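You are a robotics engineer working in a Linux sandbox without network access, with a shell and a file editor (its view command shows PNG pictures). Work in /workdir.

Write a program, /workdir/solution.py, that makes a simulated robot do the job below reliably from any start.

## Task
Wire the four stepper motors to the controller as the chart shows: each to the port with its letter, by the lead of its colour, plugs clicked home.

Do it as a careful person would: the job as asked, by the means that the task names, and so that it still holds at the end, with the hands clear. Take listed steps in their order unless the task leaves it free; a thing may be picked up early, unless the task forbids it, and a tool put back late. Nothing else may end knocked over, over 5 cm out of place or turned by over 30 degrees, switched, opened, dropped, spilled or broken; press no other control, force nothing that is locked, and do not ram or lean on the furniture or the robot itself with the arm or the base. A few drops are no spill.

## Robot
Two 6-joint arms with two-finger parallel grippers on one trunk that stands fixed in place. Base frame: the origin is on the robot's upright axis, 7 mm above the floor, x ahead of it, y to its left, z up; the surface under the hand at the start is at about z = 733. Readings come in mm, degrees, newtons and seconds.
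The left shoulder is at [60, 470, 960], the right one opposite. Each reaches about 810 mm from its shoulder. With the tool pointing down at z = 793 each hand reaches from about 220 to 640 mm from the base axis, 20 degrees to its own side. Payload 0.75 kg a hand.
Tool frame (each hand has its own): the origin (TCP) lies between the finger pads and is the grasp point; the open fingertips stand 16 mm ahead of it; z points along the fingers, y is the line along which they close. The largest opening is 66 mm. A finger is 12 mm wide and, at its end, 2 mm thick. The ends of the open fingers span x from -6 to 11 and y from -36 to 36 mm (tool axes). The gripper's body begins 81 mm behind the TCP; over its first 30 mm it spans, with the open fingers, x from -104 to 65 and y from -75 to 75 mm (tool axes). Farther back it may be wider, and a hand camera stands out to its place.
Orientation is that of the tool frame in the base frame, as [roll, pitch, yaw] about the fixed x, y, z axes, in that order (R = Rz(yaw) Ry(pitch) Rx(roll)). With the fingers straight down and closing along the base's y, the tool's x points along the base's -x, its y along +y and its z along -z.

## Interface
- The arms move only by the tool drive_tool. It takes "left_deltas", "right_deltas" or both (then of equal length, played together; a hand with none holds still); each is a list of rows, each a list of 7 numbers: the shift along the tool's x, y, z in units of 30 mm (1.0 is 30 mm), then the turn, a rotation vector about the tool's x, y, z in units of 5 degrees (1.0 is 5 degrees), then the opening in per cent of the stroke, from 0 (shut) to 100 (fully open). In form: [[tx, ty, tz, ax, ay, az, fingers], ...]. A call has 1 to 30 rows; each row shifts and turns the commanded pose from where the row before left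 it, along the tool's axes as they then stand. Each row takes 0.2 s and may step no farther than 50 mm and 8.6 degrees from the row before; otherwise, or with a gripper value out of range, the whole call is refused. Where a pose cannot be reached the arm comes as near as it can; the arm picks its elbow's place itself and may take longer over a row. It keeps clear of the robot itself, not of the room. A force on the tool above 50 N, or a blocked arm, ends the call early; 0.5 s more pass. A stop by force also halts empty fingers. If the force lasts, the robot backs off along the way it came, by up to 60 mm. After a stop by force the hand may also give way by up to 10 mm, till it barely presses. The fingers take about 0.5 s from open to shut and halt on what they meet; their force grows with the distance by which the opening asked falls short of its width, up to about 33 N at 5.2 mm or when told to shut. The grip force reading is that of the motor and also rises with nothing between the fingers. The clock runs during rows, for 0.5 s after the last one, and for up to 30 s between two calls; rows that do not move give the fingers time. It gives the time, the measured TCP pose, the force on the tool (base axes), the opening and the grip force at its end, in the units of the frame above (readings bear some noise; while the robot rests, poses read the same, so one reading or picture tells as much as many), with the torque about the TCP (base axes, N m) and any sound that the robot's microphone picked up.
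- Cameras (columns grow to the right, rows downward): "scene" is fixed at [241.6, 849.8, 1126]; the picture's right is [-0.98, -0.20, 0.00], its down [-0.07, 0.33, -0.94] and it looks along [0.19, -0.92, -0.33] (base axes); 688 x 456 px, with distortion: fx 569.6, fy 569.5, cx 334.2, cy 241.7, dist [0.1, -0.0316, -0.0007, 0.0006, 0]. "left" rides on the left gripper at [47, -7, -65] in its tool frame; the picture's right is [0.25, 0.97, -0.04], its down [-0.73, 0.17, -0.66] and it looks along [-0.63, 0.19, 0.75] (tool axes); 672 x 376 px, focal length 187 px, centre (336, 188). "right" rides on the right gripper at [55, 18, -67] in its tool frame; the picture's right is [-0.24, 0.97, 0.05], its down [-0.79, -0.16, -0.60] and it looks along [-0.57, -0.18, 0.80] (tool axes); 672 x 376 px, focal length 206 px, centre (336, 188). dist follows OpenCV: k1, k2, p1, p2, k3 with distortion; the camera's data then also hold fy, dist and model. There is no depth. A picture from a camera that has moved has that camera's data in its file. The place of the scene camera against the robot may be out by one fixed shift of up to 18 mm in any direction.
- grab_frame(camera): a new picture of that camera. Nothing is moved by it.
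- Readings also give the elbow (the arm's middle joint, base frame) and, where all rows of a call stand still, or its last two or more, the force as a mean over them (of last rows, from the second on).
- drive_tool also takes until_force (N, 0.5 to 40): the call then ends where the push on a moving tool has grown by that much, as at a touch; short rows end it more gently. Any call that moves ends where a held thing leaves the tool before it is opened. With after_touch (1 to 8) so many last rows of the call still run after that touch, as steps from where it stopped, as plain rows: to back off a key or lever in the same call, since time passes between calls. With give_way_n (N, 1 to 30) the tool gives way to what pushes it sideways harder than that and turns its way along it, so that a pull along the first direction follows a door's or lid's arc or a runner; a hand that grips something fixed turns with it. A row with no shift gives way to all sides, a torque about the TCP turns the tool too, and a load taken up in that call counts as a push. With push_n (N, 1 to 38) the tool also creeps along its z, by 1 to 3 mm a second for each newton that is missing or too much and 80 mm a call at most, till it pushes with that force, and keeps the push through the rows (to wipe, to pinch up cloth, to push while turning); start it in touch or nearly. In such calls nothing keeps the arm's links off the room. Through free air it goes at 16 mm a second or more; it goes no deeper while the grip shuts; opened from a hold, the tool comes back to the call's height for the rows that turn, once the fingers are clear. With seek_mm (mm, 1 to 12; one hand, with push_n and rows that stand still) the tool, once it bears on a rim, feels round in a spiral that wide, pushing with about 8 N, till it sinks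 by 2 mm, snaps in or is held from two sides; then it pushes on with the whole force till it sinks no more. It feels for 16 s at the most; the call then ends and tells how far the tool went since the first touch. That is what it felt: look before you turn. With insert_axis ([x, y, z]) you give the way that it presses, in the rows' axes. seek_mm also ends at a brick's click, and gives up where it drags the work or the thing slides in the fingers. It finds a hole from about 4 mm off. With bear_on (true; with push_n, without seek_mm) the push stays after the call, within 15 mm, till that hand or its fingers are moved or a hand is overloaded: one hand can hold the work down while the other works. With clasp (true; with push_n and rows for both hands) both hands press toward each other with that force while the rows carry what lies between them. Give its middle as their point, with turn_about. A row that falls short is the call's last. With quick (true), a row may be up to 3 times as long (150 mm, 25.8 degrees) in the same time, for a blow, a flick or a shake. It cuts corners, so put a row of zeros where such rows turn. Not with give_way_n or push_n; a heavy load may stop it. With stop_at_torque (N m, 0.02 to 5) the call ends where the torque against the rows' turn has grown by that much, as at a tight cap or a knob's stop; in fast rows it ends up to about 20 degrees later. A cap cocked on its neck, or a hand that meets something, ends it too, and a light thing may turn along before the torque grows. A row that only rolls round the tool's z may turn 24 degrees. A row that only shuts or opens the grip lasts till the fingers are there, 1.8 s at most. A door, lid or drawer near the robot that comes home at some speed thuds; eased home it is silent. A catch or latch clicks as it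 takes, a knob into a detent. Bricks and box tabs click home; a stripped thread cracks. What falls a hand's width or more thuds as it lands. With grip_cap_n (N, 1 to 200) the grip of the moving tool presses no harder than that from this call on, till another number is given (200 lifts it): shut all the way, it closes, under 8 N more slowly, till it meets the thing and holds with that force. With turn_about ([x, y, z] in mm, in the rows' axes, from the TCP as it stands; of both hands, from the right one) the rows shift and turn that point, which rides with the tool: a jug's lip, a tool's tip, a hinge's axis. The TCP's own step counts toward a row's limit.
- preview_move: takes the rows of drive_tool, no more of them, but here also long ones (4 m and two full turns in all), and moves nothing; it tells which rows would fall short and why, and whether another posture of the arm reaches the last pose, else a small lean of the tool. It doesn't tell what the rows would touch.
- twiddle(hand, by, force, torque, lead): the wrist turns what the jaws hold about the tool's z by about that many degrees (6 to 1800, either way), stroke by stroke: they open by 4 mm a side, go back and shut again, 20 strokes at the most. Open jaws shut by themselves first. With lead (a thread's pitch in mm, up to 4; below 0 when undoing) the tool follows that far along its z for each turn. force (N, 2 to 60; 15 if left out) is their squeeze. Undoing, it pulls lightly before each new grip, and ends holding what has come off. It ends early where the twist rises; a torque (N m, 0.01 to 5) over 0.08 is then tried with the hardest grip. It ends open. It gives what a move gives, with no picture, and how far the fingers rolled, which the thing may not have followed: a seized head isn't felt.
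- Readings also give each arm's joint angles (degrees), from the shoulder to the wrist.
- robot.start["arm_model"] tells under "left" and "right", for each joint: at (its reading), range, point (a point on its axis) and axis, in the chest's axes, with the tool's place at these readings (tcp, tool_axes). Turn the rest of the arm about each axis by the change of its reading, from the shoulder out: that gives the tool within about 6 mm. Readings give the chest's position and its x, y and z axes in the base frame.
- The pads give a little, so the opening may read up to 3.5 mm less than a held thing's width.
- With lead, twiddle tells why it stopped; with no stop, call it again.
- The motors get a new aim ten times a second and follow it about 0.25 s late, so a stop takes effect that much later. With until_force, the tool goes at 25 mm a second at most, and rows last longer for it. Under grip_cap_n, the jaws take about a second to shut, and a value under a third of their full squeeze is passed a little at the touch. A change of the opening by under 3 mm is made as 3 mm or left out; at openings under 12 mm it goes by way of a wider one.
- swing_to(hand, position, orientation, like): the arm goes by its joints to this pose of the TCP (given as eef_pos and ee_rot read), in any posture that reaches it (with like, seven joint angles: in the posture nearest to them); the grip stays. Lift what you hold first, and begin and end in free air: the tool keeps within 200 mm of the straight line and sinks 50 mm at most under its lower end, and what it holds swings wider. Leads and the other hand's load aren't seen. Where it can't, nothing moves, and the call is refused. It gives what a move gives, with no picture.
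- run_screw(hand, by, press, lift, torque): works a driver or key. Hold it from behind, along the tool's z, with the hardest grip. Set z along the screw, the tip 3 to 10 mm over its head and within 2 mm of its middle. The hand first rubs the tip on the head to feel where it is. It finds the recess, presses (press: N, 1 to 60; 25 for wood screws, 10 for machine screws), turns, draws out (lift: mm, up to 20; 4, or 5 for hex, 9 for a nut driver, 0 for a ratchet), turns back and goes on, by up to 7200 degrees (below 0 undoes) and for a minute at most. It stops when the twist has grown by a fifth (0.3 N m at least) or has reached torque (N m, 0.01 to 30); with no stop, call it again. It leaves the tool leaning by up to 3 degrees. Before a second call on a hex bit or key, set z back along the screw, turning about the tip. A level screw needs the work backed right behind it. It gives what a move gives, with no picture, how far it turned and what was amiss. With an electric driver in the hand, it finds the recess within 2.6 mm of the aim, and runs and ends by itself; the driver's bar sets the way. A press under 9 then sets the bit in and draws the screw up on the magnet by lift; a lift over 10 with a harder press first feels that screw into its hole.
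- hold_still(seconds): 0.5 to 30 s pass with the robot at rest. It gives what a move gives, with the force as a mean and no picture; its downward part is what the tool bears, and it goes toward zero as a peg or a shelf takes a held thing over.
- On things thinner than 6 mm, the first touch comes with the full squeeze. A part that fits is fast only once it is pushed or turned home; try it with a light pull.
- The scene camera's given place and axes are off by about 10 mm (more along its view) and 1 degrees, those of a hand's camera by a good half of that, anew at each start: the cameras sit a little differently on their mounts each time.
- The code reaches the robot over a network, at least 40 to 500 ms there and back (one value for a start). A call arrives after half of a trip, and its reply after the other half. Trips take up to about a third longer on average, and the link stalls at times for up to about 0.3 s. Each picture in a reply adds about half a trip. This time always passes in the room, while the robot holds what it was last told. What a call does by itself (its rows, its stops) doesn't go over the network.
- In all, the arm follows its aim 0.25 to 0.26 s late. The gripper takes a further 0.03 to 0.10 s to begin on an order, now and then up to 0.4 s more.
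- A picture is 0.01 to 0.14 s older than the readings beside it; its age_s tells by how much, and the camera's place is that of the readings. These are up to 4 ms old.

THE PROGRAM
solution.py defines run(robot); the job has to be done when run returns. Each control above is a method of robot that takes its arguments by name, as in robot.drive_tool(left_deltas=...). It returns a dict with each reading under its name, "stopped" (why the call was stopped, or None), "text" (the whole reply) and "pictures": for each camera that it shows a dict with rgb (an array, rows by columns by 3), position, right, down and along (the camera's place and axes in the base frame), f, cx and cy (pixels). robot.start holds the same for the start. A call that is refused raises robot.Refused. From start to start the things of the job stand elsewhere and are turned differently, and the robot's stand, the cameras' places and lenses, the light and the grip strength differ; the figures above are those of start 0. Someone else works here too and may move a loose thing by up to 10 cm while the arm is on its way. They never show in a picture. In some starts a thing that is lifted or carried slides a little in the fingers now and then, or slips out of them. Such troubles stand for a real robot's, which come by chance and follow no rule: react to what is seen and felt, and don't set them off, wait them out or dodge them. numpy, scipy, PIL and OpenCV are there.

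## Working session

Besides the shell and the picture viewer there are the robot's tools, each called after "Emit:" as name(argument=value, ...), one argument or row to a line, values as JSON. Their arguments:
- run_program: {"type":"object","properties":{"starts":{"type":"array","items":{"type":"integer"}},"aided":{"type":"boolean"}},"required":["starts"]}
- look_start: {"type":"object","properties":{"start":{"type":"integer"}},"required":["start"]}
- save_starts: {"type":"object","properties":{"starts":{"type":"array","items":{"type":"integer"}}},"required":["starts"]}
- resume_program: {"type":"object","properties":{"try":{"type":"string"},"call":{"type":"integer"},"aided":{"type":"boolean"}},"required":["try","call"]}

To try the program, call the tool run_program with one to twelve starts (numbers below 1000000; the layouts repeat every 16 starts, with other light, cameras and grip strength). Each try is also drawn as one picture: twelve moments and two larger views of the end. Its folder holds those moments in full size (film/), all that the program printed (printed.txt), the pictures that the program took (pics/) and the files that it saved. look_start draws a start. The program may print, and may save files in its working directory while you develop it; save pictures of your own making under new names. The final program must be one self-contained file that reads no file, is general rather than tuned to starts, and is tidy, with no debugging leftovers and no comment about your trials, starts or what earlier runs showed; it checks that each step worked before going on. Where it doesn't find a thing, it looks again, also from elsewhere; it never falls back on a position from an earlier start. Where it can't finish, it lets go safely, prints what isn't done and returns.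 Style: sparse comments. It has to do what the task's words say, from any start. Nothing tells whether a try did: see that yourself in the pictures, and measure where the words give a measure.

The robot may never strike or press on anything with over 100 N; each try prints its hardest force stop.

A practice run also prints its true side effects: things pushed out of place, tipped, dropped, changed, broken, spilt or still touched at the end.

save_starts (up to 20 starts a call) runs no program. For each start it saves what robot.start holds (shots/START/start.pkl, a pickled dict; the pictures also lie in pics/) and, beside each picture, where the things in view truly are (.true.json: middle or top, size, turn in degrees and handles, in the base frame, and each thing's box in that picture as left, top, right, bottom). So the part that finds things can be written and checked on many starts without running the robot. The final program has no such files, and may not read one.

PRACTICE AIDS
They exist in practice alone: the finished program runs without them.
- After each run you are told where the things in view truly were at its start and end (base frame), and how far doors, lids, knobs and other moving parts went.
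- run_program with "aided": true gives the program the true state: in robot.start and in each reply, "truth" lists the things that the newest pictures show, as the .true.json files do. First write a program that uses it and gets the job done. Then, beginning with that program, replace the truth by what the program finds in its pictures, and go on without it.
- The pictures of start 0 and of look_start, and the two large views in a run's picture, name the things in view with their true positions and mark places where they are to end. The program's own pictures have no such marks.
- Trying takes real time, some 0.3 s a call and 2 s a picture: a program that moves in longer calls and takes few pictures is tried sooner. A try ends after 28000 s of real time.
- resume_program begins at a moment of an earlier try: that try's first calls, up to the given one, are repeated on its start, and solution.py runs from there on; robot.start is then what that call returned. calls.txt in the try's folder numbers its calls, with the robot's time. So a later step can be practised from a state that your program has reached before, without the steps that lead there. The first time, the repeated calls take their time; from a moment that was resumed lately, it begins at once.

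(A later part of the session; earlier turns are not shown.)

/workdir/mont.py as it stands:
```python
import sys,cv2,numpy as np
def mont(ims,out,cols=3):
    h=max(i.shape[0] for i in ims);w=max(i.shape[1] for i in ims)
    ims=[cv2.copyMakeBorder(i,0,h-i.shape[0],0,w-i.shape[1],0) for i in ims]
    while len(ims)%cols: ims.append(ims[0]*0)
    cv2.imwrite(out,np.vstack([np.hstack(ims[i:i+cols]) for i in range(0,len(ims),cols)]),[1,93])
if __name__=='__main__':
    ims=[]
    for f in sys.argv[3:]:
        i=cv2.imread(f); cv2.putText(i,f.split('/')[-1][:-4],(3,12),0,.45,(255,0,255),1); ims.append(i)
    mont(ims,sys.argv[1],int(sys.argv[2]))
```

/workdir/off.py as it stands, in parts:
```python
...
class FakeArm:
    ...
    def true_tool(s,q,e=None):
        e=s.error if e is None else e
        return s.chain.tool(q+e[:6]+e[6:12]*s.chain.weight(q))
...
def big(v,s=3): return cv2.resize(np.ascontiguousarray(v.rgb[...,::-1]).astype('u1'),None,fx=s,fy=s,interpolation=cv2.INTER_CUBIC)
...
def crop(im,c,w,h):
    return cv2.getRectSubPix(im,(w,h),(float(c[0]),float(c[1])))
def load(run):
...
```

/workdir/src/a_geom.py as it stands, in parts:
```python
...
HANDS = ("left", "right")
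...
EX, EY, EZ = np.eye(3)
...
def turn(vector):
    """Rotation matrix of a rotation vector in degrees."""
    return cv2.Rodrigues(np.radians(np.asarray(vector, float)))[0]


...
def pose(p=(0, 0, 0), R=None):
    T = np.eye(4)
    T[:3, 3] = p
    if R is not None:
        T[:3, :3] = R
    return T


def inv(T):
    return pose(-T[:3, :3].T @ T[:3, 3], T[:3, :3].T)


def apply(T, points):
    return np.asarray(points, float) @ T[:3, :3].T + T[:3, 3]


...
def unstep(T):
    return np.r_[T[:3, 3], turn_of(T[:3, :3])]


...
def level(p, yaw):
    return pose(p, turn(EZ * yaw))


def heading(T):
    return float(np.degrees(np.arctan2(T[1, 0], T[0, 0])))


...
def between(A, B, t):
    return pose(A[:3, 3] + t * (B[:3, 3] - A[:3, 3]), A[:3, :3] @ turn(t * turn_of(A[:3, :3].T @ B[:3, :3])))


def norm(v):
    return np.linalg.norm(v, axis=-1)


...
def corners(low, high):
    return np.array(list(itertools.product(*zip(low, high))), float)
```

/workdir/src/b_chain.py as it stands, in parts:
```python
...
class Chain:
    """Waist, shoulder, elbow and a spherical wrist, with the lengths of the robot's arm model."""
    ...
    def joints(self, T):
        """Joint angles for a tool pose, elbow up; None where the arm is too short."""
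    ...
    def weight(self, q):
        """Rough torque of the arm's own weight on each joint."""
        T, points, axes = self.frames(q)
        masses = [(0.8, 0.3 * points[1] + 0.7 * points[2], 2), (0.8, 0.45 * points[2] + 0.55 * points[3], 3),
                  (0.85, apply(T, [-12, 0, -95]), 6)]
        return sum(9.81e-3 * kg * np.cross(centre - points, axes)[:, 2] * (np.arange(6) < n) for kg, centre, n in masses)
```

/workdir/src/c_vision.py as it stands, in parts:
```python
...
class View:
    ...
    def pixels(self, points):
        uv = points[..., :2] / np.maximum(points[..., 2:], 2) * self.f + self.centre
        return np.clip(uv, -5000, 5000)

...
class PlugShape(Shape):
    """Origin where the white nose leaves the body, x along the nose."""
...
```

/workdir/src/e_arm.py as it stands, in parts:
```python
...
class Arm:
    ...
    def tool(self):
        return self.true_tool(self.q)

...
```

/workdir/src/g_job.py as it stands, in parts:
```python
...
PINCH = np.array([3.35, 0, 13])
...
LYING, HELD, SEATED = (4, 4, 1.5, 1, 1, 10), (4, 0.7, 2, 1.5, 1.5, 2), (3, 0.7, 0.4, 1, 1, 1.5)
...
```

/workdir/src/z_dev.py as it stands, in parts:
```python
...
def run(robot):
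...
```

```bash
cd /workdir && grep -v "TEXT \['stops so far: [0-9]*'\]" runs/013_start1/notes.txt | grep -v "sight\|  plug\|width\|(array" | awk '$1>1280' | cut -c1-150; cat > t10.py <<'E'
from off import *
b,V=load('runs/013_start1')
print([ (v.n) for v in V if 625<v.n<745])
v=[v for v in V if v.n==640][0]
for t in v.truth: print(t)
E
python3 t10.py | cut -c1-330
```

```text
1280.4 #1000 probe 0 0 [ 0.4  -1.36  0.15] [-0.58 -2.17  0.32] [  52.89   55.17   61.53  -42.46   48.37 -109.14]
1281.8 #1001   push 4 [ 1.83  0.17 -0.44] [-8.5  5.3  2. ]
1283.4 #1002   push 8 [ 1.85 -0.22 -0.33] [-12.4   2.8   1.8]
1284.8 #1003   push 12 [ 1.75 -0.48 -0.51] [-21.1   6.5   2.9]
1288.6 #1004   push -4 [ -8.98 -11.71  -0.81] [-5.4  7.5  2.6]
1296.4 #1013 probe 0 1.8 [ 0.22 -0.76  8.17] [-0.02 -1.16 -0.09] [  52.33   54.02   60.82  -38.69   49.7  -113.62]
1297.8 #1014   push 4 [ 1.91 -0.03  8.  ] [-9.7  4.1  1. ]
1299.3 #1015   push 8 [ 1.98 -0.13  8.15] [-19.1   9.7   2.7]
1300.8 #1016   push 12 [ 1.99 -0.37  8.25] [-22.4   8.4   2.2]
1304.6 #1017   push -4 [ -6.83 -10.97   8.19] [-4.2  5.6  1.9]
1313.4 #1027 probe 0 -1.8 [-0.91 -0.3  -1.85] [ 0.3  -0.4  -1.47] [  51.91   54.68   62.    -38.35   47.29 -113.49]
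1314.8 #1028   push 4 [ 1.17  1.1  -1.24] [-13.6  11.5   4.3]
1316.4 #1029   push 8 [ 1.56  0.76 -1.54] [-23.2  14.    5.5]
1318.0 #1030   push 12 [ 1.57 -0.21 -1.85] [-25.2   9.8   6.6]
1321.8 #1031   push -4 [ -6.69 -11.22  -2.46] [-3.2  3.1  1.7]
1329.8 #1040 probe 1.8 0 [-0.81 -0.67  2.19] [-0.17  0.14  0.6 ] [  51.8    53.72   62.59  -37.92   47.27 -112.71]
1331.3 #1041   push 4 [1.67 1.27 2.39] [-14.1  10.5   3.1]
1332.9 #1042   push 8 [1.76 0.86 2.38] [-21.7  13.9   3.3]
1334.5 #1043   push 12 [1.96 0.23 2.14] [-24.1   8.1   3.6]
1338.3 #1044   push -4 [ -9.1  -11.08  -0.96] [-7.2 10.5  3.3]
1346.0 #1053 probe -1.8 0 [-1.18  0.6  -0.13] [-0.25 -0.83 -1.64] [  51.85   53.48   64.12  -39.44   45.01 -111.78]
1347.4 #1054   push 4 [ 1.5   1.59 -0.54] [-13.6  12.    2.9]
1349.0 #1055   push 8 [ 1.6   1.24 -0.26] [-22.8  13.5   4.9]
1350.4 #1056   push 12 [ 1.62  0.85 -0.24] [-23.    8.4   3.9]
1354.2 #1057   push -4 [-7.89 -9.81 -3.09] [-7.5 10.6  2.8]
1362.0 #1066 probe 0 3.5 [-0.01  0.71 -0.67] [ 0.08 -1.    0.65] [  51.78   53.36   63.55  -38.98   46.02 -111.26]
1363.3 #1067   push 4 [ 1.98  1.7  -1.19] [-13.7  10.8   2.3]
1365.0 #1068   push 8 [ 2.06  1.26 -1.1 ] [-22.1  14.    4. ]
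1366.4 #1069   push 12 [ 1.93  1.31 -1.03] [-29.2  14.4   4.9]
1370.2 #1070   push -4 [ -8.25 -11.3   -1.16] [-1.4  1.6  2.9]
1379.3 #1080 probe 0 -3.5 [-0.91  1.17 -1.32] [-0.58 -0.93 -0.85] [  51.24   53.31   64.87  -37.99   43.85 -112.39]
1380.7 #1081   push 4 [ 1.66  2.07 -0.35] [-4.7 -0.8  2.5]
1382.3 #1082   push 8 [ 1.64  1.79 -0.62] [-15.9   5.5   2.7]
1383.7 #1083   push 12 [ 1.63  1.33 -0.77] [-27.6  13.4   4.4]
1387.5 #1084   push -4 [-6.65 -7.05 -4.84] [-4.4  5.7  2.2]
1388.9 #1085 TROUBLE its plug wouldn't go in
1396.1 #1092 WORK blue lead to E of the controller [477.75  28.97 753.43] -6.11
1399.4 #1095 TROUBLE its plug has gone
1409.7 #1101 WORK blue lead to E of the motors [ 495.97 -221.44  752.43] -30.35
1418.0 #1111 pinch at [-15.66  -0.84   4.22] plug z 3.59 miss [ 0.56 -0.51  0.41]
1429.6 #1123 probe 0 0 [-0.5   0.03  0.22] [-0.63 -1.55  0.01] [ 40.85  34.22 106.74 -79.94  26.23 -69.59]
1430.8 #1124   push 4 [ 1.8  -2.18  0.46] [-11.2  -5.3   3.9]
1432.0 #1125   push 8 [ 1.9  -1.92  0.27] [-19.   -4.8   7. ]
1433.2 #1126   push 12 [ 1.96 -1.71  0.08] [-20.7  -3.1   5.7]
1435.6 #1127   push -4 [-1.7   4.47 -2.89] [-2.3 -2.   3.8]
1443.9 #1136 probe 0 0 [-0.85 -0.17 -0.05] [-0.49 -0.93 -0.32] [ 40.23  33.23 106.95 -76.15  24.79 -73.37]
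1445.1 #1137   push 4 [ 3.06 -3.86  0.97] [-9.9 -4.2  4.3]
1446.3 #1138   push 8 [ 3.28 -3.54  0.51] [-20.7  -5.6   8.8]
1447.5 #1139   push 12 [ 3.11 -3.27 -0.  ] [-27.6  -8.2   8.2]
1448.7 #1140   push 16 [ 3.91 -3.19 -1.32] [-27.9  -3.4   7.5]
1449.9 #1141   push 20 [ 4.16 -3.05 -1.92] [-33.4  -6.    6.1]
1451.1 #1142   push 24 [ 5.1  -3.06 -2.06] [-35.4  -4.3   5.7]
1452.3 #1143   push 28 [11.91 -3.09  1.65] [-33.9   0.1   2.6]
1453.7 #1144   push 32 [ 33.   -17.71  11.87] [-31.   -0.6   4.2]
1455.0 #1145 TEXT ['stops so far: 6, the hardest at 50 N', 'stopped in row 4 (right hand): the force on the tool passed its limit at 50 N (the reading
1455.0 #1145 TROUBLE the right arm was stopped: stopped in row 4 (right hand): the force on the tool passed its limit at 50 N (the readings are from a
1456.5 #1146 TEXT ['stops so far: 6, the hardest at 50 N']
1458.6 #1147 TEXT ['stops so far: 6, the hardest at 50 N']
1460.0 #1148 TEXT ['stops so far: 6, the hardest at 50 N']
1461.0 #1149 TEXT ['stops so far: 6, the hardest at 50 N']
1462.4 #1150 TEXT ['stops so far: 6, the hardest at 50 N']
1463.9 #1151 TEXT ['stops so far: 6, the hardest at 50 N']
1463.9 #1152 WORK blue lead to E of the motors [ 442.48 -270.05  752.72] -32.66
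1465.3 #1153 TEXT ['stops so far: 6, the hardest at 50 N']
1466.7 #1154 TEXT ['stops so far: 6, the hardest at 50 N']
1467.9 #1156 TEXT ['stops so far: 6, the hardest at 50 N']
1468.9 #1157 TEXT ['stops so far: 6, the hardest at 50 N']
1470.2 #1159 TEXT ['stops so far: 6, the hardest at 50 N']
1471.3 #1160 TEXT ['stops so far: 6, the hardest at 50 N']
1472.1 #1161 TEXT ['stops so far: 6, the hardest at 50 N']
1472.1 #1162 pinch at [-14.83  -1.84   3.56] plug z 4.84 miss [-0.03 -1.85  0.32]
1473.9 #1163 TEXT ['stops so far: 6, the hardest at 50 N']
1475.1 #1164 TEXT ['stops so far: 6, the hardest at 50 N']
1476.7 #1165 TEXT ['stops so far: 6, the hardest at 50 N']
1477.7 #1166 TEXT ['stops so far: 6, the hardest at 50 N']
1479.1 #1167 TEXT ['stops so far: 6, the hardest at 50 N']
1480.2 #1169 TEXT ['stops so far: 6, the hardest at 50 N']
1481.0 #1170 TEXT ['stops so far: 6, the hardest at 50 N']
1481.8 #1171 TEXT ['stops so far: 6, the hardest at 50 N']
1482.6 #1172 TEXT ['stops so far: 6, the hardest at 50 N']
1483.4 #1173 TEXT ['stops so far: 6, the hardest at 50 N']
1484.2 #1174 TEXT ['stops so far: 6, the hardest at 50 N']
1484.2 #1174 probe 0 0 [-0.63 -0.28  0.44] [ 1.32 -4.1  -0.74] [ 41.14  35.37 106.63 -84.21  26.82 -64.85]
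1485.4 #1175 TEXT ['stops so far: 6, the hardest at 50 N']
1485.4 #1175   push 4 [ 1.58 -0.59  0.31] [-10.2  -3.9   2.4]
1486.6 #1176 TEXT ['stops so far: 6, the hardest at 50 N']
1486.6 #1176   push 8 [ 3.69  0.08 -0.1 ] [-13.   -2.5   2.1]
1487.8 #1177 TEXT ['stops so far: 6, the hardest at 50 N']
1487.8 #1177   push 12 [ 7.32  0.27 -0.28] [-17.   -2.5   2.4]
1489.0 #1178 TEXT ['heard: snap', 'stops so far: 6, the hardest at 50 N']
1489.0 #1178   push 16 [ 9.33  0.39 -0.18] [-24.4  -2.9   3.7]
1491.8 #1179 TEXT ['stops so far: 6, the hardest at 50 N']
1491.8 #1179   push -4 [ 9.41  0.16 -0.24] [-4.5 -6.7  6. ]
1493.2 #1180 TEXT ['stops so far: 6, the hardest at 50 N']
1494.2 #1181 TEXT ['stops so far: 6, the hardest at 50 N']
1496.0 #1183 TEXT ['stops so far: 6, the hardest at 50 N']
1499.2 #1184 TEXT ['stops so far: 6, the hardest at 50 N']
1502.4 #1185 TEXT ['stops so far: 6, the hardest at 50 N']
1504.5 #1187 TEXT ['stops so far: 6, the hardest at 50 N']
1507.3 #1189 TEXT ['stops so far: 6, the hardest at 50 N']
1509.4 #1191 TEXT ['stops so far: 6, the hardest at 50 N']
1512.4 #1193 TEXT ['stops so far: 6, the hardest at 50 N']
1514.1 #1195 TEXT ['stops so far: 6, the hardest at 50 N']
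1517.4 #1196 TEXT ['stops so far: 6, the hardest at 50 N']
1519.9 #1198 TEXT ['stops so far: 6, the hardest at 50 N']
1522.0 #1200 TEXT ['stops so far: 6, the hardest at 50 N']
1526.3 #1202 TEXT ['stops so far: 6, the hardest at 50 N']
1529.5 #1203 TEXT ['stops so far: 6, the hardest at 50 N']
1531.3 #1205 TEXT ['stops so far: 6, the hardest at 50 N']
1533.9 #1207 TEXT ['stops so far: 6, the hardest at 50 N']
1536.0 #1209 TEXT ['stops so far: 6, the hardest at 50 N']
1539.0 #1211 TEXT ['stops so far: 6, the hardest at 50 N']
1540.9 #1213 TEXT ['stops so far: 6, the hardest at 50 N']
1544.3 #1214 TEXT ['stops so far: 6, the hardest at 50 N']
1546.9 #1216 TEXT ['stops so far: 6, the hardest at 50 N']
1549.0 #1218 TEXT ['stops so far: 6, the hardest at 50 N']
1553.1 #1220 TEXT ['stops so far: 6, the hardest at 50 N']
1556.3 #1221 TEXT ['stops so far: 6, the hardest at 50 N']
1558.8 #1223 TEXT ['stops so far: 6, the hardest at 50 N']
1561.5 #1225 TEXT ['stops so far: 6, the hardest at 50 N']
1563.7 #1227 TEXT ['stops so far: 6, the hardest at 50 N']
1566.7 #1229 TEXT ['stops so far: 6, the hardest at 50 N']
1568.3 #1231 TEXT ['stops so far: 6, the hardest at 50 N']
1571.7 #1232 TEXT ['stops so far: 6, the hardest at 50 N']
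1574.3 #1234 TEXT ['stops so far: 6, the hardest at 50 N']
1576.4 #1236 TEXT ['stops so far: 6, the hardest at 50 N']
1580.5 #1238 TEXT ['stops so far: 6, the hardest at 50 N']
1583.7 #1239 TEXT ['stops so far: 6, the hardest at 50 N']
1583.7 #1240 TROUBLE its plug wasn't found
1585.1 #1241 TEXT ['stops so far: 6, the hardest at 50 N']
1586.1 #1242 TEXT ['stops so far: 6, the hardest at 50 N']
1587.1 #1243 TEXT ['stops so far: 6, the hardest at 50 N']
1589.1 #1245 TEXT ['stops so far: 6, the hardest at 50 N']
1591.9 #1247 TEXT ['stops so far: 6, the hardest at 50 N']
1594.1 #1249 TEXT ['stops so far: 6, the hardest at 50 N']
1597.0 #1251 TEXT ['stops so far: 6, the hardest at 50 N']
1598.5 #1253 TEXT ['stops so far: 6, the hardest at 50 N']
1601.8 #1254 TEXT ['stops so far: 6, the hardest at 50 N']
1604.5 #1256 TEXT ['stops so far: 6, the hardest at 50 N']
1606.7 #1258 TEXT ['stops so far: 6, the hardest at 50 N']
1611.2 #1260 TEXT ['stops so far: 6, the hardest at 50 N']
1614.5 #1261 TEXT ['stops so far: 6, the hardest at 50 N']
1616.3 #1263 TEXT ['stops so far: 6, the hardest at 50 N']
1618.8 #1265 TEXT ['stops so far: 6, the hardest at 50 N']
1621.0 #1267 TEXT ['stops so far: 6, the hardest at 50 N']
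1623.9 #1269 TEXT ['stops so far: 6, the hardest at 50 N']
1626.0 #1271 TEXT ['stops so far: 6, the hardest at 50 N']
1629.4 #1272 TEXT ['stops so far: 6, the hardest at 50 N']
1631.9 #1274 TEXT ['stops so far: 6, the hardest at 50 N']
1634.1 #1276 TEXT ['stops so far: 6, the hardest at 50 N']
1638.5 #1278 TEXT ['stops so far: 6, the hardest at 50 N']
1641.8 #1279 TEXT ['stops so far: 6, the hardest at 50 N']
1644.2 #1281 TEXT ['stops so far: 6, the hardest at 50 N']
1647.0 #1283 TEXT ['stops so far: 6, the hardest at 50 N']
1649.2 #1285 TEXT ['stops so far: 6, the hardest at 50 N']
1652.1 #1287 TEXT ['stops so far: 6, the hardest at 50 N']
1653.7 #1289 TEXT ['stops so far: 6, the hardest at 50 N']
1656.9 #1290 TEXT ['stops so far: 6, the hardest at 50 N']
1659.4 #1292 TEXT ['stops so far: 6, the hardest at 50 N']
1661.6 #1294 TEXT ['stops so far: 6, the hardest at 50 N']
1665.8 #1296 TEXT ['stops so far: 6, the hardest at 50 N']
1669.0 #1297 TEXT ['stops so far: 6, the hardest at 50 N']
1669.0 #1298 TROUBLE its plug wasn't found
1670.4 #1299 TEXT ['stops so far: 6, the hardest at 50 N']
1671.4 #1300 TEXT ['stops so far: 6, the hardest at 50 N']
1672.6 #1301 TEXT ['stops so far: 6, the hardest at 50 N']
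1674.6 #1303 TEXT ['stops so far: 6, the hardest at 50 N']
1677.3 #1305 TEXT ['stops so far: 6, the hardest at 50 N']
1679.5 #1307 TEXT ['stops so far: 6, the hardest at 50 N']
1682.4 #1309 TEXT ['stops so far: 6, the hardest at 50 N']
1684.1 #1311 TEXT ['stops so far: 6, the hardest at 50 N']
1687.3 #1312 TEXT ['stops so far: 6, the hardest at 50 N']
1689.9 #1314 TEXT ['stops so far: 6, the hardest at 50 N']
1692.0 #1316 TEXT ['stops so far: 6, the hardest at 50 N']
1696.0 #1318 TEXT ['stops so far: 6, the hardest at 50 N']
1699.3 #1319 TEXT ['stops so far: 6, the hardest at 50 N']
1701.1 #1321 TEXT ['stops so far: 6, the hardest at 50 N']
1703.6 #1323 TEXT ['stops so far: 6, the hardest at 50 N']
1705.8 #1325 TEXT ['stops so far: 6, the hardest at 50 N']
1708.7 #1327 TEXT ['stops so far: 6, the hardest at 50 N']
1710.7 #1329 TEXT ['stops so far: 6, the hardest at 50 N']
1714.1 #1330 TEXT ['stops so far: 6, the hardest at 50 N']
1716.7 #1332 TEXT ['stops so far: 6, the hardest at 50 N']
1718.8 #1334 TEXT ['stops so far: 6, the hardest at 50 N']
1723.3 #1336 TEXT ['stops so far: 6, the hardest at 50 N']
1726.5 #1337 TEXT ['stops so far: 6, the hardest at 50 N']
1729.0 #1339 TEXT ['stops so far: 6, the hardest at 50 N']
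1731.9 #1341 TEXT ['stops so far: 6, the hardest at 50 N']
1734.1 #1343 TEXT ['stops so far: 6, the hardest at 50 N']
1737.1 #1345 TEXT ['stops so far: 6, the hardest at 50 N']
1738.6 #1347 TEXT ['stops so far: 6, the hardest at 50 N']
1741.9 #1348 TEXT ['stops so far: 6, the hardest at 50 N']
1744.4 #1350 TEXT ['stops so far: 6, the hardest at 50 N']
1746.6 #1352 TEXT ['stops so far: 6, the hardest at 50 N']
1750.4 #1354 TEXT ['stops so far: 6, the hardest at 50 N']
1753.6 #1355 TEXT ['stops so far: 6, the hardest at 50 N']
1753.6 #1356 TROUBLE its plug wasn't found
1755.0 #1357 TEXT ['stops so far: 6, the hardest at 50 N']
1756.0 #1358 TEXT ['stops so far: 6, the hardest at 50 N']
1758.3 #1359 TEXT ['stops so far: 6, the hardest at 50 N']
1758.3 #1360 WORK blue lead to E of the controller [479.83  34.69 753.61] 11.01
1759.9 #1361 TEXT ['stops so far: 6, the hardest at 50 N']
1761.3 #1362 TEXT ['stops so far: 6, the hardest at 50 N']
1761.3 #1363 TROUBLE its plug has gone
1762.6 #1364 TEXT ['stops so far: 6, the hardest at 50 N']
1763.6 #1365 TEXT ['stops so far: 6, the hardest at 50 N']
1764.6 #1366 TEXT ['stops so far: 6, the hardest at 50 N']
1765.9 #1367 TEXT ['stops so far: 6, the hardest at 50 N']
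1765.9 #1368 WORK blue lead to E of the controller [479.73  34.28 753.5 ] 10.24
1767.4 #1369 TEXT ['stops so far: 6, the hardest at 50 N']
1768.9 #1370 TEXT ['stops so far: 6, the hardest at 50 N']
1768.9 #1371 TROUBLE its plug has gone
1770.3 #1372 TEXT ['stops so far: 6, the hardest at 50 N']
1771.3 #1373 TEXT ['stops so far: 6, the hardest at 50 N']
1772.3 #1374 TEXT ['stops so far: 6, the hardest at 50 N']
1773.5 #1375 TEXT ['stops so far: 6, the hardest at 50 N']
1773.5 #1376 WORK blue lead to E of the controller [479.63  34.26 753.58] 10.77
1775.1 #1377 TEXT ['stops so far: 6, the hardest at 50 N']
1776.5 #1378 TEXT ['stops so far: 6, the hardest at 50 N']
1776.5 #1379 TROUBLE its plug has gone
1777.9 #1380 TEXT ['stops so far: 6, the hardest at 50 N']
1778.8 #1381 TEXT ['stops so far: 6, the hardest at 50 N']
1779.9 #1382 TEXT ['stops so far: 6, the hardest at 50 N']
1784.1 #1383 TEXT ['stops so far: 6, the hardest at 50 N']
1784.1 #1383 cpu 77.6
[630, 633, 636, 640, 645, 648, 651, 655, 660, 663, 666, 670, 675, 679, 682, 686, 691, 695, 698, 702, 707, 711, 714, 718, 724]
{'name': 'green motor lead', 'centre': [384.0, -53.0, 753.0], 'corners': [[287.0, -260.0, 754.0], [287.0, -260.0, 754.0], [499.0, 146.0, 754.0], [499.0, 146.0, 754.0]], 'top_z': 756.0}
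{'name': 'green motor plug', 'centre': [506.0, 165.0, 754.0], 'size': [17.0, 14.0, 42.0], 'yaw': -22.0, 'tilt': 90, 'foot_top_z': [748.0, 761.0]}
{'name': 'green motor plug', 'centre': [283.0, -280.0, 754.0], 'size': [17.0, 14.0, 42.0], 'yaw': 169.0, 'tilt': 90, 'foot_top_z': [748.0, 761.0]}
{'name': 'yellow motor lead', 'centre': [455.0, -70.0, 759.0], 'corners': [[467.0, 100.0, 765.0], [469.0, -256.0, 771.0], [502.0, -273.0, 778.0], [512.0, 122.0, 777.0]], 'top_z': 778.0}
{'name': 'yellow motor plug', 'centre': [532.0, 123.0, 777.0], 'size': [17.0, 14.0, 42.0], 'yaw': -88.0, 'tilt': 90, 'foot_top_z': [770.0, 783.0]}
{'name': 'yellow motor plug', 'centre': [521.0, -274.0, 778.0], 'size': [17.0, 14.0, 42.0], 'yaw': -95.0, 'tilt': 89, 'foot_top_z': [770.0, 785.0]}
{'name': 'blue motor lead', 'centre': [358.0, -69.0, 751.0], 'corners': [[397.0, -271.0, 754.0], [397.0, -271.0, 754.0], [437.0, 44.0, 759.0], [331.0, 51.0, 750.0]], 'top_z': 759.0}
{'name': 'blue motor plug', 'centre': [456.0, 40.0, 760.0], 'size': [17.0, 14.0, 42.0], 'yaw': -102.0, 'tilt': 94, 'foot_top_z': [752.0, 769.0]}
{'name': 'blue motor plug', 'centre': [394.0, -291.0, 754.0], 'size': [17.0, 14.0, 42.0], 'yaw': 170.0, 'tilt': 90, 'foot_top_z': [748.0, 761.0]}
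{'name': 'red motor lead', 'centre': [450.0, 11.0, 759.0], 'corners': [[447.0, 163.0, 757.0], [429.0, -132.0, 761.0], [505.0, -144.0, 777.0], [513.0, 169.0, 776.0]], 'top_z': 777.0}
{'name': 'red motor plug', 'centre': [533.0, 168.0, 776.0], 'size': [17.0, 14.0, 42.0], 'yaw': -93.0, 'tilt': 91, 'foot_top_z': [769.0, 784.0]}
{'name': 'red motor plug', 'centre': [525.0, -145.0, 777.0], 'size': [17.0, 14.0, 42.0], 'yaw': -94.0, 'tilt': 90, 'foot_top_z': [770.0, 784.0]}
{'name': 'dusting brush', 'centre': [291.0, 369.0, 803.0], 'size': [26.0, 26.0, 112.0], 'yaw': -77.0, 'tilt': 0, 'foot_top_z': [748.0, 859.0]}
{'name': 'dropper bottle', 'centre': [320.0, 321.0, 802.0], 'size': [34.0, 34.0, 109.0], 'yaw': -91.0, 'tilt': 0, 'foot_top_z': [748.0, 857.0]}
{'name': 'cleaning caddy', 'centre': [512.0, 431.0, 769.0], 'size': [210.0, 268.0, 42.0], 'yaw': -100.0, 'tilt': 0, 'foot_top_z': [748.0, 790.0]}
```

```bash
cd /workdir && cat >> off.py <<'E'
def truth_plugs(v,colour=None):
    out=[]
    for t in v.truth or []:
        if 'plug' in t['name'] and (colour is None or t['name'].startswith(colour)):
            out.append(level(t['centre'],t['yaw']+90)@pose(R=turn(EY*(t['tilt']-90)))@pose(EX*12.5*t['size'][2]/43))
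    return out
def draw_plug(im,v,P,s,c,size=1,th=1):
    for box in PlugShape.solids[:2]:
        C=corners(*box)*size; uv=v.pixels(apply(inv(v.cam)@P,C))
        for i in range(8):
            for j in range(i):
                if bin(i^j).count('1')==1: cv2.line(im,*[tuple(np.round(((uv[k]+.5)*s-.5)*16).astype(int).tolist()) for k in (i,j)],c,th,cv2.LINE_AA,4)
def show(run,ns,s=2,w=520,h=400,cols=3,out='v/m.jpg',bv=None,draw=True):
    b,V=bv or load(run); ims=[]
    for v,l in zip(V,b.log['views']):
        if v.n in ns:
            im=big(v,s); c=v.centre*s
            for col,g,sp,P,x in l.get('plugs',[]):
                b.x=x
                if draw: draw_plug(im,v,P,s,(255,0,255),b.size)
                c=v.pixels(apply(inv(v.cam)@P,-8*EX))*s
            im=crop(im,c,w,h); cv2.putText(im,str(v.n),(5,20),0,.7,(255,255,255),2); ims.append(im)
    while len(ims)%cols: ims.append(ims[0]*0)
    cv2.imwrite(out,np.vstack([np.hstack(ims[i:i+cols]) for i in range(0,len(ims),cols)]),[1,88])
E
cat > t10.py <<'E'
from off import *
bv=load('runs/013_start1')
print([v.n for v in bv[1] if 940<v.n<1150])
show(0,(640,686,718,961,976,981,994,1116,1130),bv=bv,w=480,h=360)
E
python3 t10.py
```

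```text
[942, 944, 947, 949, 951, 954, 958, 961, 966, 969, 972, 976, 982, 995, 1008, 1021, 1035, 1048, 1061, 1074, 1092, 1095, 1101, 1104, 1107, 1111, 1117, 1131]
```

View /workdir/v/m.jpg

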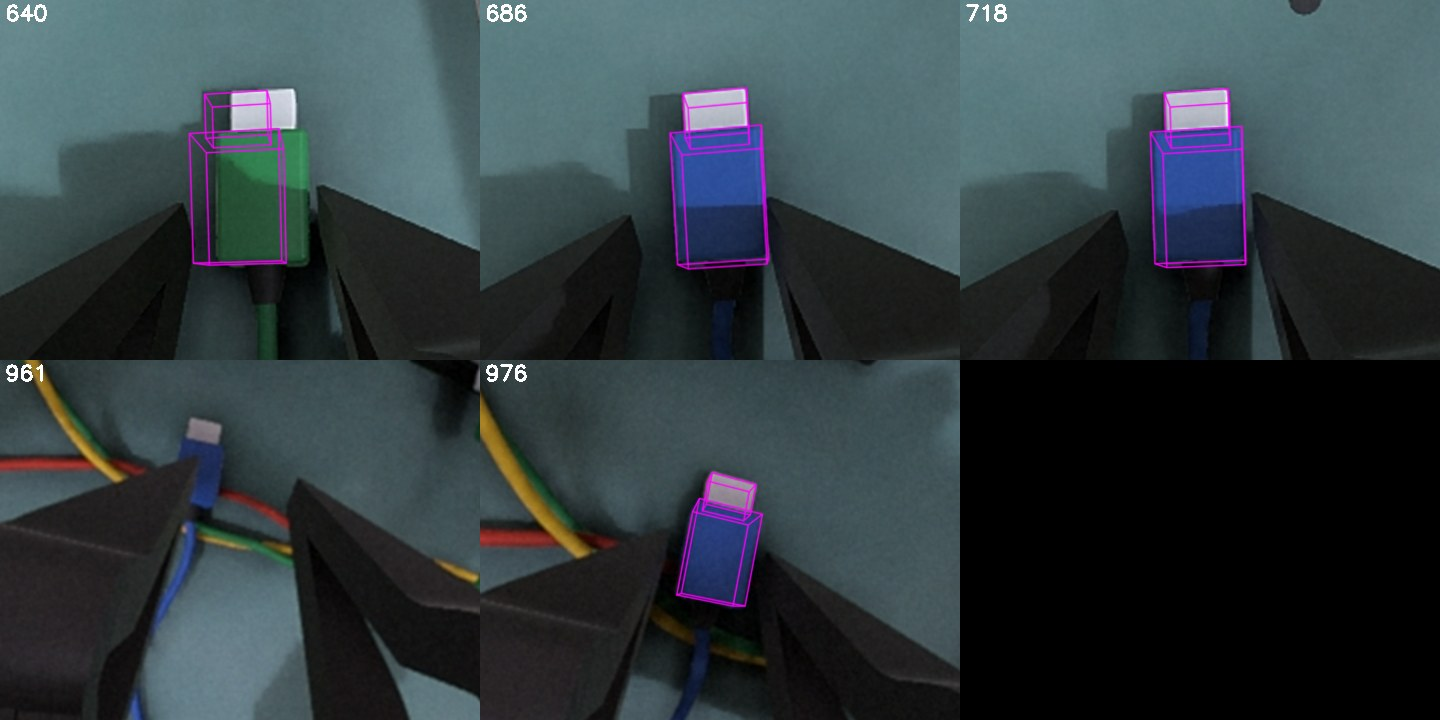

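```bash
cd /workdir && cat > t10.py <<'E'
from off import *
b,V=load('runs/013_start1')
M=b.log['moves']
for m in M:
    if 631<=m['n']<=640 or 678<=m['n']<=686:
        c=b.arms[m['hand']].chain
        print(m['n'],m['q'],c.joints(m['aim'])-m['q'],c.tool(m['q'])[:3,3],m['force'])
for v,l in zip(V,b.log['views']):
    if v.n in (633,636,640,679,682,686):
        b.x=v.x
        for p in l['plugs']: print(v.n,p[3][:3,3],round(heading(p[3]),1),[(P[:3,3],heading(P)) for P in truth_plugs(v,p[0]) if P[1,3]<0],apply(v.arm.true_tool(v.q),PINCH))
import matplotlib
E
python3 t10.py; python3 -c "import matplotlib" 
```

```text
631 [ 56.77  23.43 101.27 -20.13  93.05 -23.03] [-1.62 -0.2  -2.   -0.65  0.98 -0.06] [ 284.7 -252.3  892.9] [-5.1 -7.1  0.8]
632 [ 56.98  34.54 102.79 -20.03  81.19 -19.14] [-1.83 -0.72 -1.04 -0.97  0.38  0.12] [ 283.9 -249.5  804.6] [-2.5 -2.2  3.4]
634 [ 55.9   34.6  105.62 -20.96  77.7  -18.47] [-1.83 -0.62 -0.45 -0.77  0.31  0.06] [ 285.2 -261.9  793.3] [0.2 2.3 3. ]
635 [ 55.79  36.25 105.8  -21.13  76.09 -17.66] [-1.97 -0.47 -1.17 -0.87  0.68 -0.42] [ 284.7 -263.8  781.1] [-1.1 -0.5  3.4]
637 [ 54.15  37.25 105.04 -22.37  75.97 -18.5 ] [-1.89 -0.56 -1.51 -0.6   0.6  -0.6 ] [ 295.7 -269.7  777.5] [-3.9 -5.   4.2]
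638 [ 55.51  38.93 103.85 -21.3   76.01 -17.73] [-1.36 -0.31 -1.71 -0.52  0.53 -0.02] [ 288.9 -261.1  769.4] [-3.6 -6.6  3.2]
639 [ 54.54  39.19 104.03 -22.06  74.52 -17.79] [-2.09 -0.33 -0.86 -0.97  0.43 -0.47] [ 295.5 -264.   765.1] [-0.8  3.7  4.6]
678 [ 45.28  43.8   83.59 -24.79  87.9  -28.41] [-1.63 -0.41 -1.38 -0.93  0.68 -0.25] [ 390.2 -255.5  804.7] [1.1 1.8 2.4]
680 [ 44.03  43.98  86.78 -25.42  84.78 -27.95] [-1.54 -0.77 -1.01 -0.93  0.42 -0.06] [ 388.9 -270.8  790.7] [2.3 2.  2.6]
681 [ 44.01  45.28  87.07 -25.55  83.64 -27.27] [-1.79 -0.49 -1.79 -1.    0.47 -0.44] [ 387.4 -272.8  779.4] [-7.9 -5.3  4.5]
683 [ 42.37  46.33  84.83 -26.53  84.15 -28.97] [-1.62 -0.4  -2.04 -0.79  0.67 -0.37] [ 402.3 -277.9  779.4] [-7.2 -5.7  4. ]
684 [ 43.71  48.31  83.57 -25.64  84.34 -27.76] [-0.94 -0.51 -2.13 -0.56  0.7   0.06] [ 395.6 -268.2  768.2] [-6.8 -7.2  4.2]
685 [ 42.47  48.34  83.54 -26.57  83.4  -28.28] [-1.51 -0.72 -1.37 -0.68  0.55 -0.43] [ 404.5 -275.   767.2] [1.4 2.3 1.7]
633 [ 288.87 -294.16  752.67] -97.6 [(array([ 286.51, -293.12,  754.  ]), -96.99999999999999)] [ 278.77 -261.8   793.65]
636 [ 288.98 -294.29  752.51] -97.3 [(array([ 286.51, -293.12,  754.  ]), -96.99999999999999)] [ 279.27 -276.22  770.28]
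640 [ 288.45 -294.36  752.32] -101.2 [(array([ 280.67, -291.98,  754.  ]), -100.99999999999999)] [ 290.14 -276.61  754.22]
679 [ 393.99 -304.29  752.65] -100.5 [(array([ 391.88, -303.02,  754.  ]), -100.0)] [ 385.58 -268.45  792.45]
682 [ 393.97 -304.15  752.93] -100.2 [(array([ 391.88, -303.02,  754.  ]), -100.0)] [ 382.11 -285.88  767.45]
686 [ 389.86 -306.03  753.69] -102.2 [(array([ 387.67, -304.98,  754.  ]), -100.99999999999999)] [ 399.34 -288.34  755.05]Traceback (most recent call last):
  File "/workdir/t10.py", line 12, in <module>
    import matplotlib
ModuleNotFoundError: No module named 'matplotlib'
Traceback (most recent call last):
  File "<string>", line 1, in <module>
    import matplotlib
ModuleNotFoundError: No module named 'matplotlib'
```

```bash
cd /workdir && cat > t10.py <<'E'
from off import *
from scipy.optimize import least_squares
def fitlag(run,upto=10**9):
    L=pickle.load(open(run+'/log.pkl','rb'))
    for h in HANDS:
        c=Chain(L['model'][h],[0,0,960]); M=[m for m in L['moves'] if m['hand']==h and m['n']<upto]
        R=[]
        for a,m in zip(M,M[1:]):
            qa=c.joints(m['aim']); qb=c.joints(between(a['aim'],m['aim'],.75))
            if qa is None or qb is None or norm(m['force'])>16: continue
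            d=m['q']-a['q']; s=np.where((abs(d)>.3)&(np.sign(d)==np.sign(qa-qb))&(abs(qa-qb)>.1*abs(d)),np.sign(d),0)
            R.append((qa-m['q'],s,c.weight(m['q'])))
        lag,s,w=map(np.array,zip(*R)); out=[]
        for j in range(6):
            k=(s[:,j]!=0)&(abs(lag[:,j])<3)
            A=np.c_[np.ones(k.sum()) if j==0 else w[k,j],s[k,j]]
            r=least_squares(lambda x:A@x-lag[k,j],[0,0],loss='soft_l1',f_scale=.1)
            out.append('%5.2f %4.2f (%.2f)'%(*r.x,1.48*np.median(abs(r.fun))))
        print(run[5:],h[0],len(R),' |'.join(out))
for s in (1,3,4,5,6,7,8,9,11,14): fitlag('runs/011_start%d'%s)
fitlag('runs/013_start0'); fitlag('runs/013_start1',86)
E
python3 t10.py
```

```text
011_start1 l 13  0.15 0.20 (0.17) | 0.00 0.64 (0.62) |-0.09 0.75 (0.25) |-1.24 -0.05 (0.53) |-0.28 0.39 (0.14) | 2.30 0.43 (0.22)
011_start1 r 14  0.05 0.29 (0.13) |-0.00 0.35 (0.33) | 0.02 0.63 (0.40) |-0.12 0.50 (0.53) |-0.38 0.30 (0.22) |101.44 0.56 (0.55)
011_start3 l 13  0.08 0.13 (0.10) |-0.05 0.68 (0.24) | 0.07 0.68 (0.31) |-0.89 0.10 (0.29) |-0.65 0.46 (0.16) |25.41 0.34 (0.45)
011_start3 r 13  0.21 0.24 (0.15) | 0.00 0.63 (0.26) |-0.05 0.55 (0.21) |-1.58 -0.28 (0.67) |-0.33 0.34 (0.47) |197.68 0.27 (0.38)
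011_start4 l 13  0.06 0.25 (0.11) |-0.03 0.58 (0.49) |-0.03 0.80 (0.41) | 0.65 0.18 (0.27) |-0.74 0.57 (0.26) |-108.72 0.25 (0.19)
011_start4 r 14  0.11 0.24 (0.18) |-0.03 0.67 (0.19) |-0.00 0.53 (0.18) |-1.56 -0.30 (0.66) |-0.49 0.30 (0.21) |30.74 0.13 (0.60)
011_start5 l 12  0.05 0.06 (0.25) |-0.01 0.48 (0.27) |-0.07 0.60 (0.30) |-2.24 -0.61 (0.48) |-0.42 0.01 (0.50) |-76.39 -0.03 (0.47)
011_start5 r 13  0.13 0.22 (0.19) |-0.02 0.41 (0.15) | 0.06 0.53 (0.30) |-1.00 -0.19 (0.40) | 0.26 0.46 (0.15) | 3.03 0.06 (0.61)
011_start6 l 14  0.03 0.16 (0.23) |-0.01 0.48 (0.40) |-0.03 0.88 (0.12) |-0.17 0.34 (0.70) | 0.14 0.22 (0.33) |-48.86 0.19 (0.42)
011_start6 r 15 -0.01 0.25 (0.17) |-0.05 0.65 (0.15) | 0.01 0.61 (0.28) |-0.06 0.26 (0.43) | 0.24 0.37 (0.07) |-122.74 0.32 (0.23)
011_start7 l 14 -0.07 0.35 (0.11) |-0.01 0.55 (0.14) | 0.04 0.65 (0.22) |-0.79 0.28 (0.60) |-0.04 0.29 (0.20) |50.67 0.46 (0.18)
011_start7 r 15  0.02 0.25 (0.14) |-0.04 0.42 (0.33) |-0.07 0.54 (0.19) |-0.43 0.24 (0.50) |-0.25 0.10 (0.16) |48.13 0.28 (0.59)
011_start8 l 12 -0.02 0.18 (0.09) |-0.01 0.57 (0.51) |-0.05 0.45 (0.09) |-0.77 0.13 (0.28) |-0.01 0.23 (0.17) |-31.07 0.21 (0.17)
011_start8 r 13  0.08 0.30 (0.16) |-0.01 0.54 (0.11) | 0.05 0.59 (0.23) |-0.91 0.06 (0.29) |-0.38 0.21 (0.20) |12.60 0.51 (0.15)
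011_start9 l 13  0.09 0.13 (0.33) | 0.00 0.62 (0.19) |-0.01 0.89 (0.16) |-1.04 0.39 (0.70) |-0.35 0.24 (0.40) |-106.01 0.07 (0.60)
011_start9 r 14  0.09 0.30 (0.13) |-0.04 0.76 (0.37) | 0.09 0.69 (0.40) |-0.67 0.28 (0.53) | 0.13 0.41 (0.24) |50.38 0.12 (0.64)
011_start11 l 14  0.05 0.22 (0.12) |-0.05 0.57 (0.31) | 0.02 0.52 (0.36) |-0.76 -0.00 (0.17) | 0.48 0.19 (0.32) | 8.81 0.33 (0.22)
011_start11 r 15  0.03 0.19 (0.10) |-0.01 0.68 (0.15) |-0.05 0.65 (0.18) |-1.96 -0.55 (1.08) | 0.21 0.32 (0.08) |-117.03 0.18 (0.57)
011_start14 l 12  0.04 0.25 (0.08) |-0.02 0.62 (0.30) | 0.01 0.59 (0.29) |-2.86 -0.33 (0.52) |-0.36 0.24 (0.05) |-37.21 0.42 (0.16)
011_start14 r 14  0.00 0.23 (0.17) |-0.05 0.76 (0.16) |-0.05 0.61 (0.70) |-0.95 0.10 (0.50) |-0.13 0.33 (0.03) |66.45 0.16 (0.63)
013_start0 l 17  0.04 0.20 (0.07) |-0.05 0.64 (0.26) | 0.04 0.71 (0.22) | 0.53 0.35 (0.46) | 0.16 0.44 (0.24) |-1.10 0.41 (0.21)
013_start0 r 71 -0.01 0.30 (0.11) |-0.01 0.78 (0.13) | 0.00 0.46 (0.16) |-1.34 0.06 (0.65) |-0.14 0.21 (0.14) |31.47 0.30 (0.30)
013_start1 l 34  0.08 0.27 (0.24) |-0.01 0.63 (0.22) | 0.04 0.52 (0.28) | 0.00 0.33 (0.35) |-0.46 0.33 (0.29) | 2.80 0.45 (0.18)
013_start1 r 17 -0.05 0.27 (0.12) |-0.02 0.51 (0.23) | 0.01 0.53 (0.22) |-0.02 0.35 (0.26) |-0.31 0.13 (0.11) | 0.15 0.31 (0.15)
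```

```bash
cd /workdir && cat > t10.py <<'E'
from off import *
bv=load('runs/013_start1')
show(0,(79,982,1048,724,1117,1131),bv=bv,w=500,h=420,s=3,draw=False)
b,V=bv
for v,l in zip(V,b.log['views']):
    for col,g,sp,P,x in l.get('plugs',[]):
        if sp==HELD:
            b.x=x; T=min(truth_plugs(v,col),key=lambda T:norm(T[:3,3]-P[:3,3]))
            print(v.n,v.arm.hand,col,unstep(inv(T)@P),'tilt',round(unstep(T)[4]), unstep(inv(v.arm.true_tool(v.q))@P)[:3])
E
python3 t10.py
```

```text
79 left green [ 7.18 -2.51 -1.84 -1.74 -3.68 -0.  ] tilt 0 [14.73 -0.12 26.06]
133 left red [ 6.88 -2.12 -0.98 -0.68 -1.79 -0.97] tilt -1 [15.11 -0.25 22.81]
166 right red [ 5.82 -2.08 -4.07 -0.16 -2.44 -1.27] tilt -1 [14.84  0.38 25.23]
183 right red [ 4.5  -2.17 -6.34 -1.04  7.62 -0.63] tilt -6 [15.09  0.59 25.15]
198 right red [ 4.53 -2.35 -6.36 -0.65  5.79 -1.17] tilt -5 [15.16  0.22 25.34]
214 right red [ 3.91 -2.79 -6.16 -0.4   5.85 -1.27] tilt -5 [14.74  0.57 25.04]
231 right red [ 3.95 -2.36 -6.79 -0.42  5.81 -0.86] tilt -5 [14.94  0.54 25.08]
247 right red [ 3.95 -3.06 -6.03 -0.23  6.02 -0.92] tilt -5 [15.18  0.31 24.78]
263 right red [ 3.6  -2.91 -5.95 -0.53  5.85 -0.72] tilt -5 [14.91  0.21 24.74]
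279 right red [ 3.62 -2.91 -6.18 -0.58  6.07 -1.15] tilt -5 [14.9   0.21 24.66]
315 right red [ 3.85 -2.53 -3.22 -0.33 -2.39 -0.75] tilt 0 [14.04  0.31 24.02]
354 right yellow [ 2.58 -2.82 -2.05  0.56 -2.36 -0.82] tilt 0 [13.91  0.64 24.17]
393 left yellow [ 5.86 -2.54 -2.12 -0.38 -4.02 -0.33] tilt 0 [14.33 -0.46 24.22]
542 left blue [ 5.94 -3.06 -3.8  -1.15 -3.09 -0.89] tilt 0 [14.35  0.05 25.15]
577 left blue [ 6.04 -3.85 -4.4   0.44 -5.96 -0.31] tilt 1 [13.9   0.31 25.44]
611 left blue [ 5.65 -3.17 -3.5  -1.34 -3.72  0.14] tilt 0 [13.72  0.2  24.29]
724 right blue [ 4.43 -2.25 -5.34 -1.9  -0.62 -0.84] tilt -2 [16.23  0.39 28.48]
766 right green [ 4.87 -2.69 -2.29  1.8  -3.32  0.31] tilt 1 [14.11  0.6  22.92]
982 left blue [ 6.26 -3.04 -3.77 -2.26 -7.84 -0.7 ] tilt 3 [12.87  0.09 25.01]
995 left blue [ 5.78 -2.76 -5.92 -0.41 -0.1  -0.29] tilt -2 [13.08 -0.11 24.6 ]
1008 left blue [ 6.06 -2.93 -6.73  0.49  3.43  0.12] tilt -4 [13.36 -0.17 24.76]
1021 left blue [ 4.99 -2.65 -6.57 -0.08  3.23 -0.49] tilt -4 [12.8  -0.12 24.48]
1035 left blue [ 4.58 -2.87 -7.09  0.39  5.55 -0.11] tilt -5 [12.68 -0.49 24.75]
1048 left blue [ 5.2  -3.54 -6.41 -0.47  3.18 -0.12] tilt -4 [12.77 -0.   24.52]
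1061 left blue [ 5.72 -3.56 -6.95  0.09  2.99 -0.07] tilt -4 [12.72 -0.11 24.99]
1074 left blue [ 6.01 -3.67 -7.83 -0.99  2.69  0.2 ] tilt -4 [12.54  0.05 25.16]
1117 right blue [ 4.6  -1.49 -8.17 -0.76  2.49 -0.92] tilt -4 [12.17 -0.41 28.14]
1131 right blue [ 4.33 -1.44 -9.72 -0.8   5.2  -1.07] tilt -6 [12.18 -0.16 28.43]
1168 right blue [ 4.09 -2.13 -2.44  1.27 -5.08 -0.57] tilt 1 [13.47  0.38 23.56]
```

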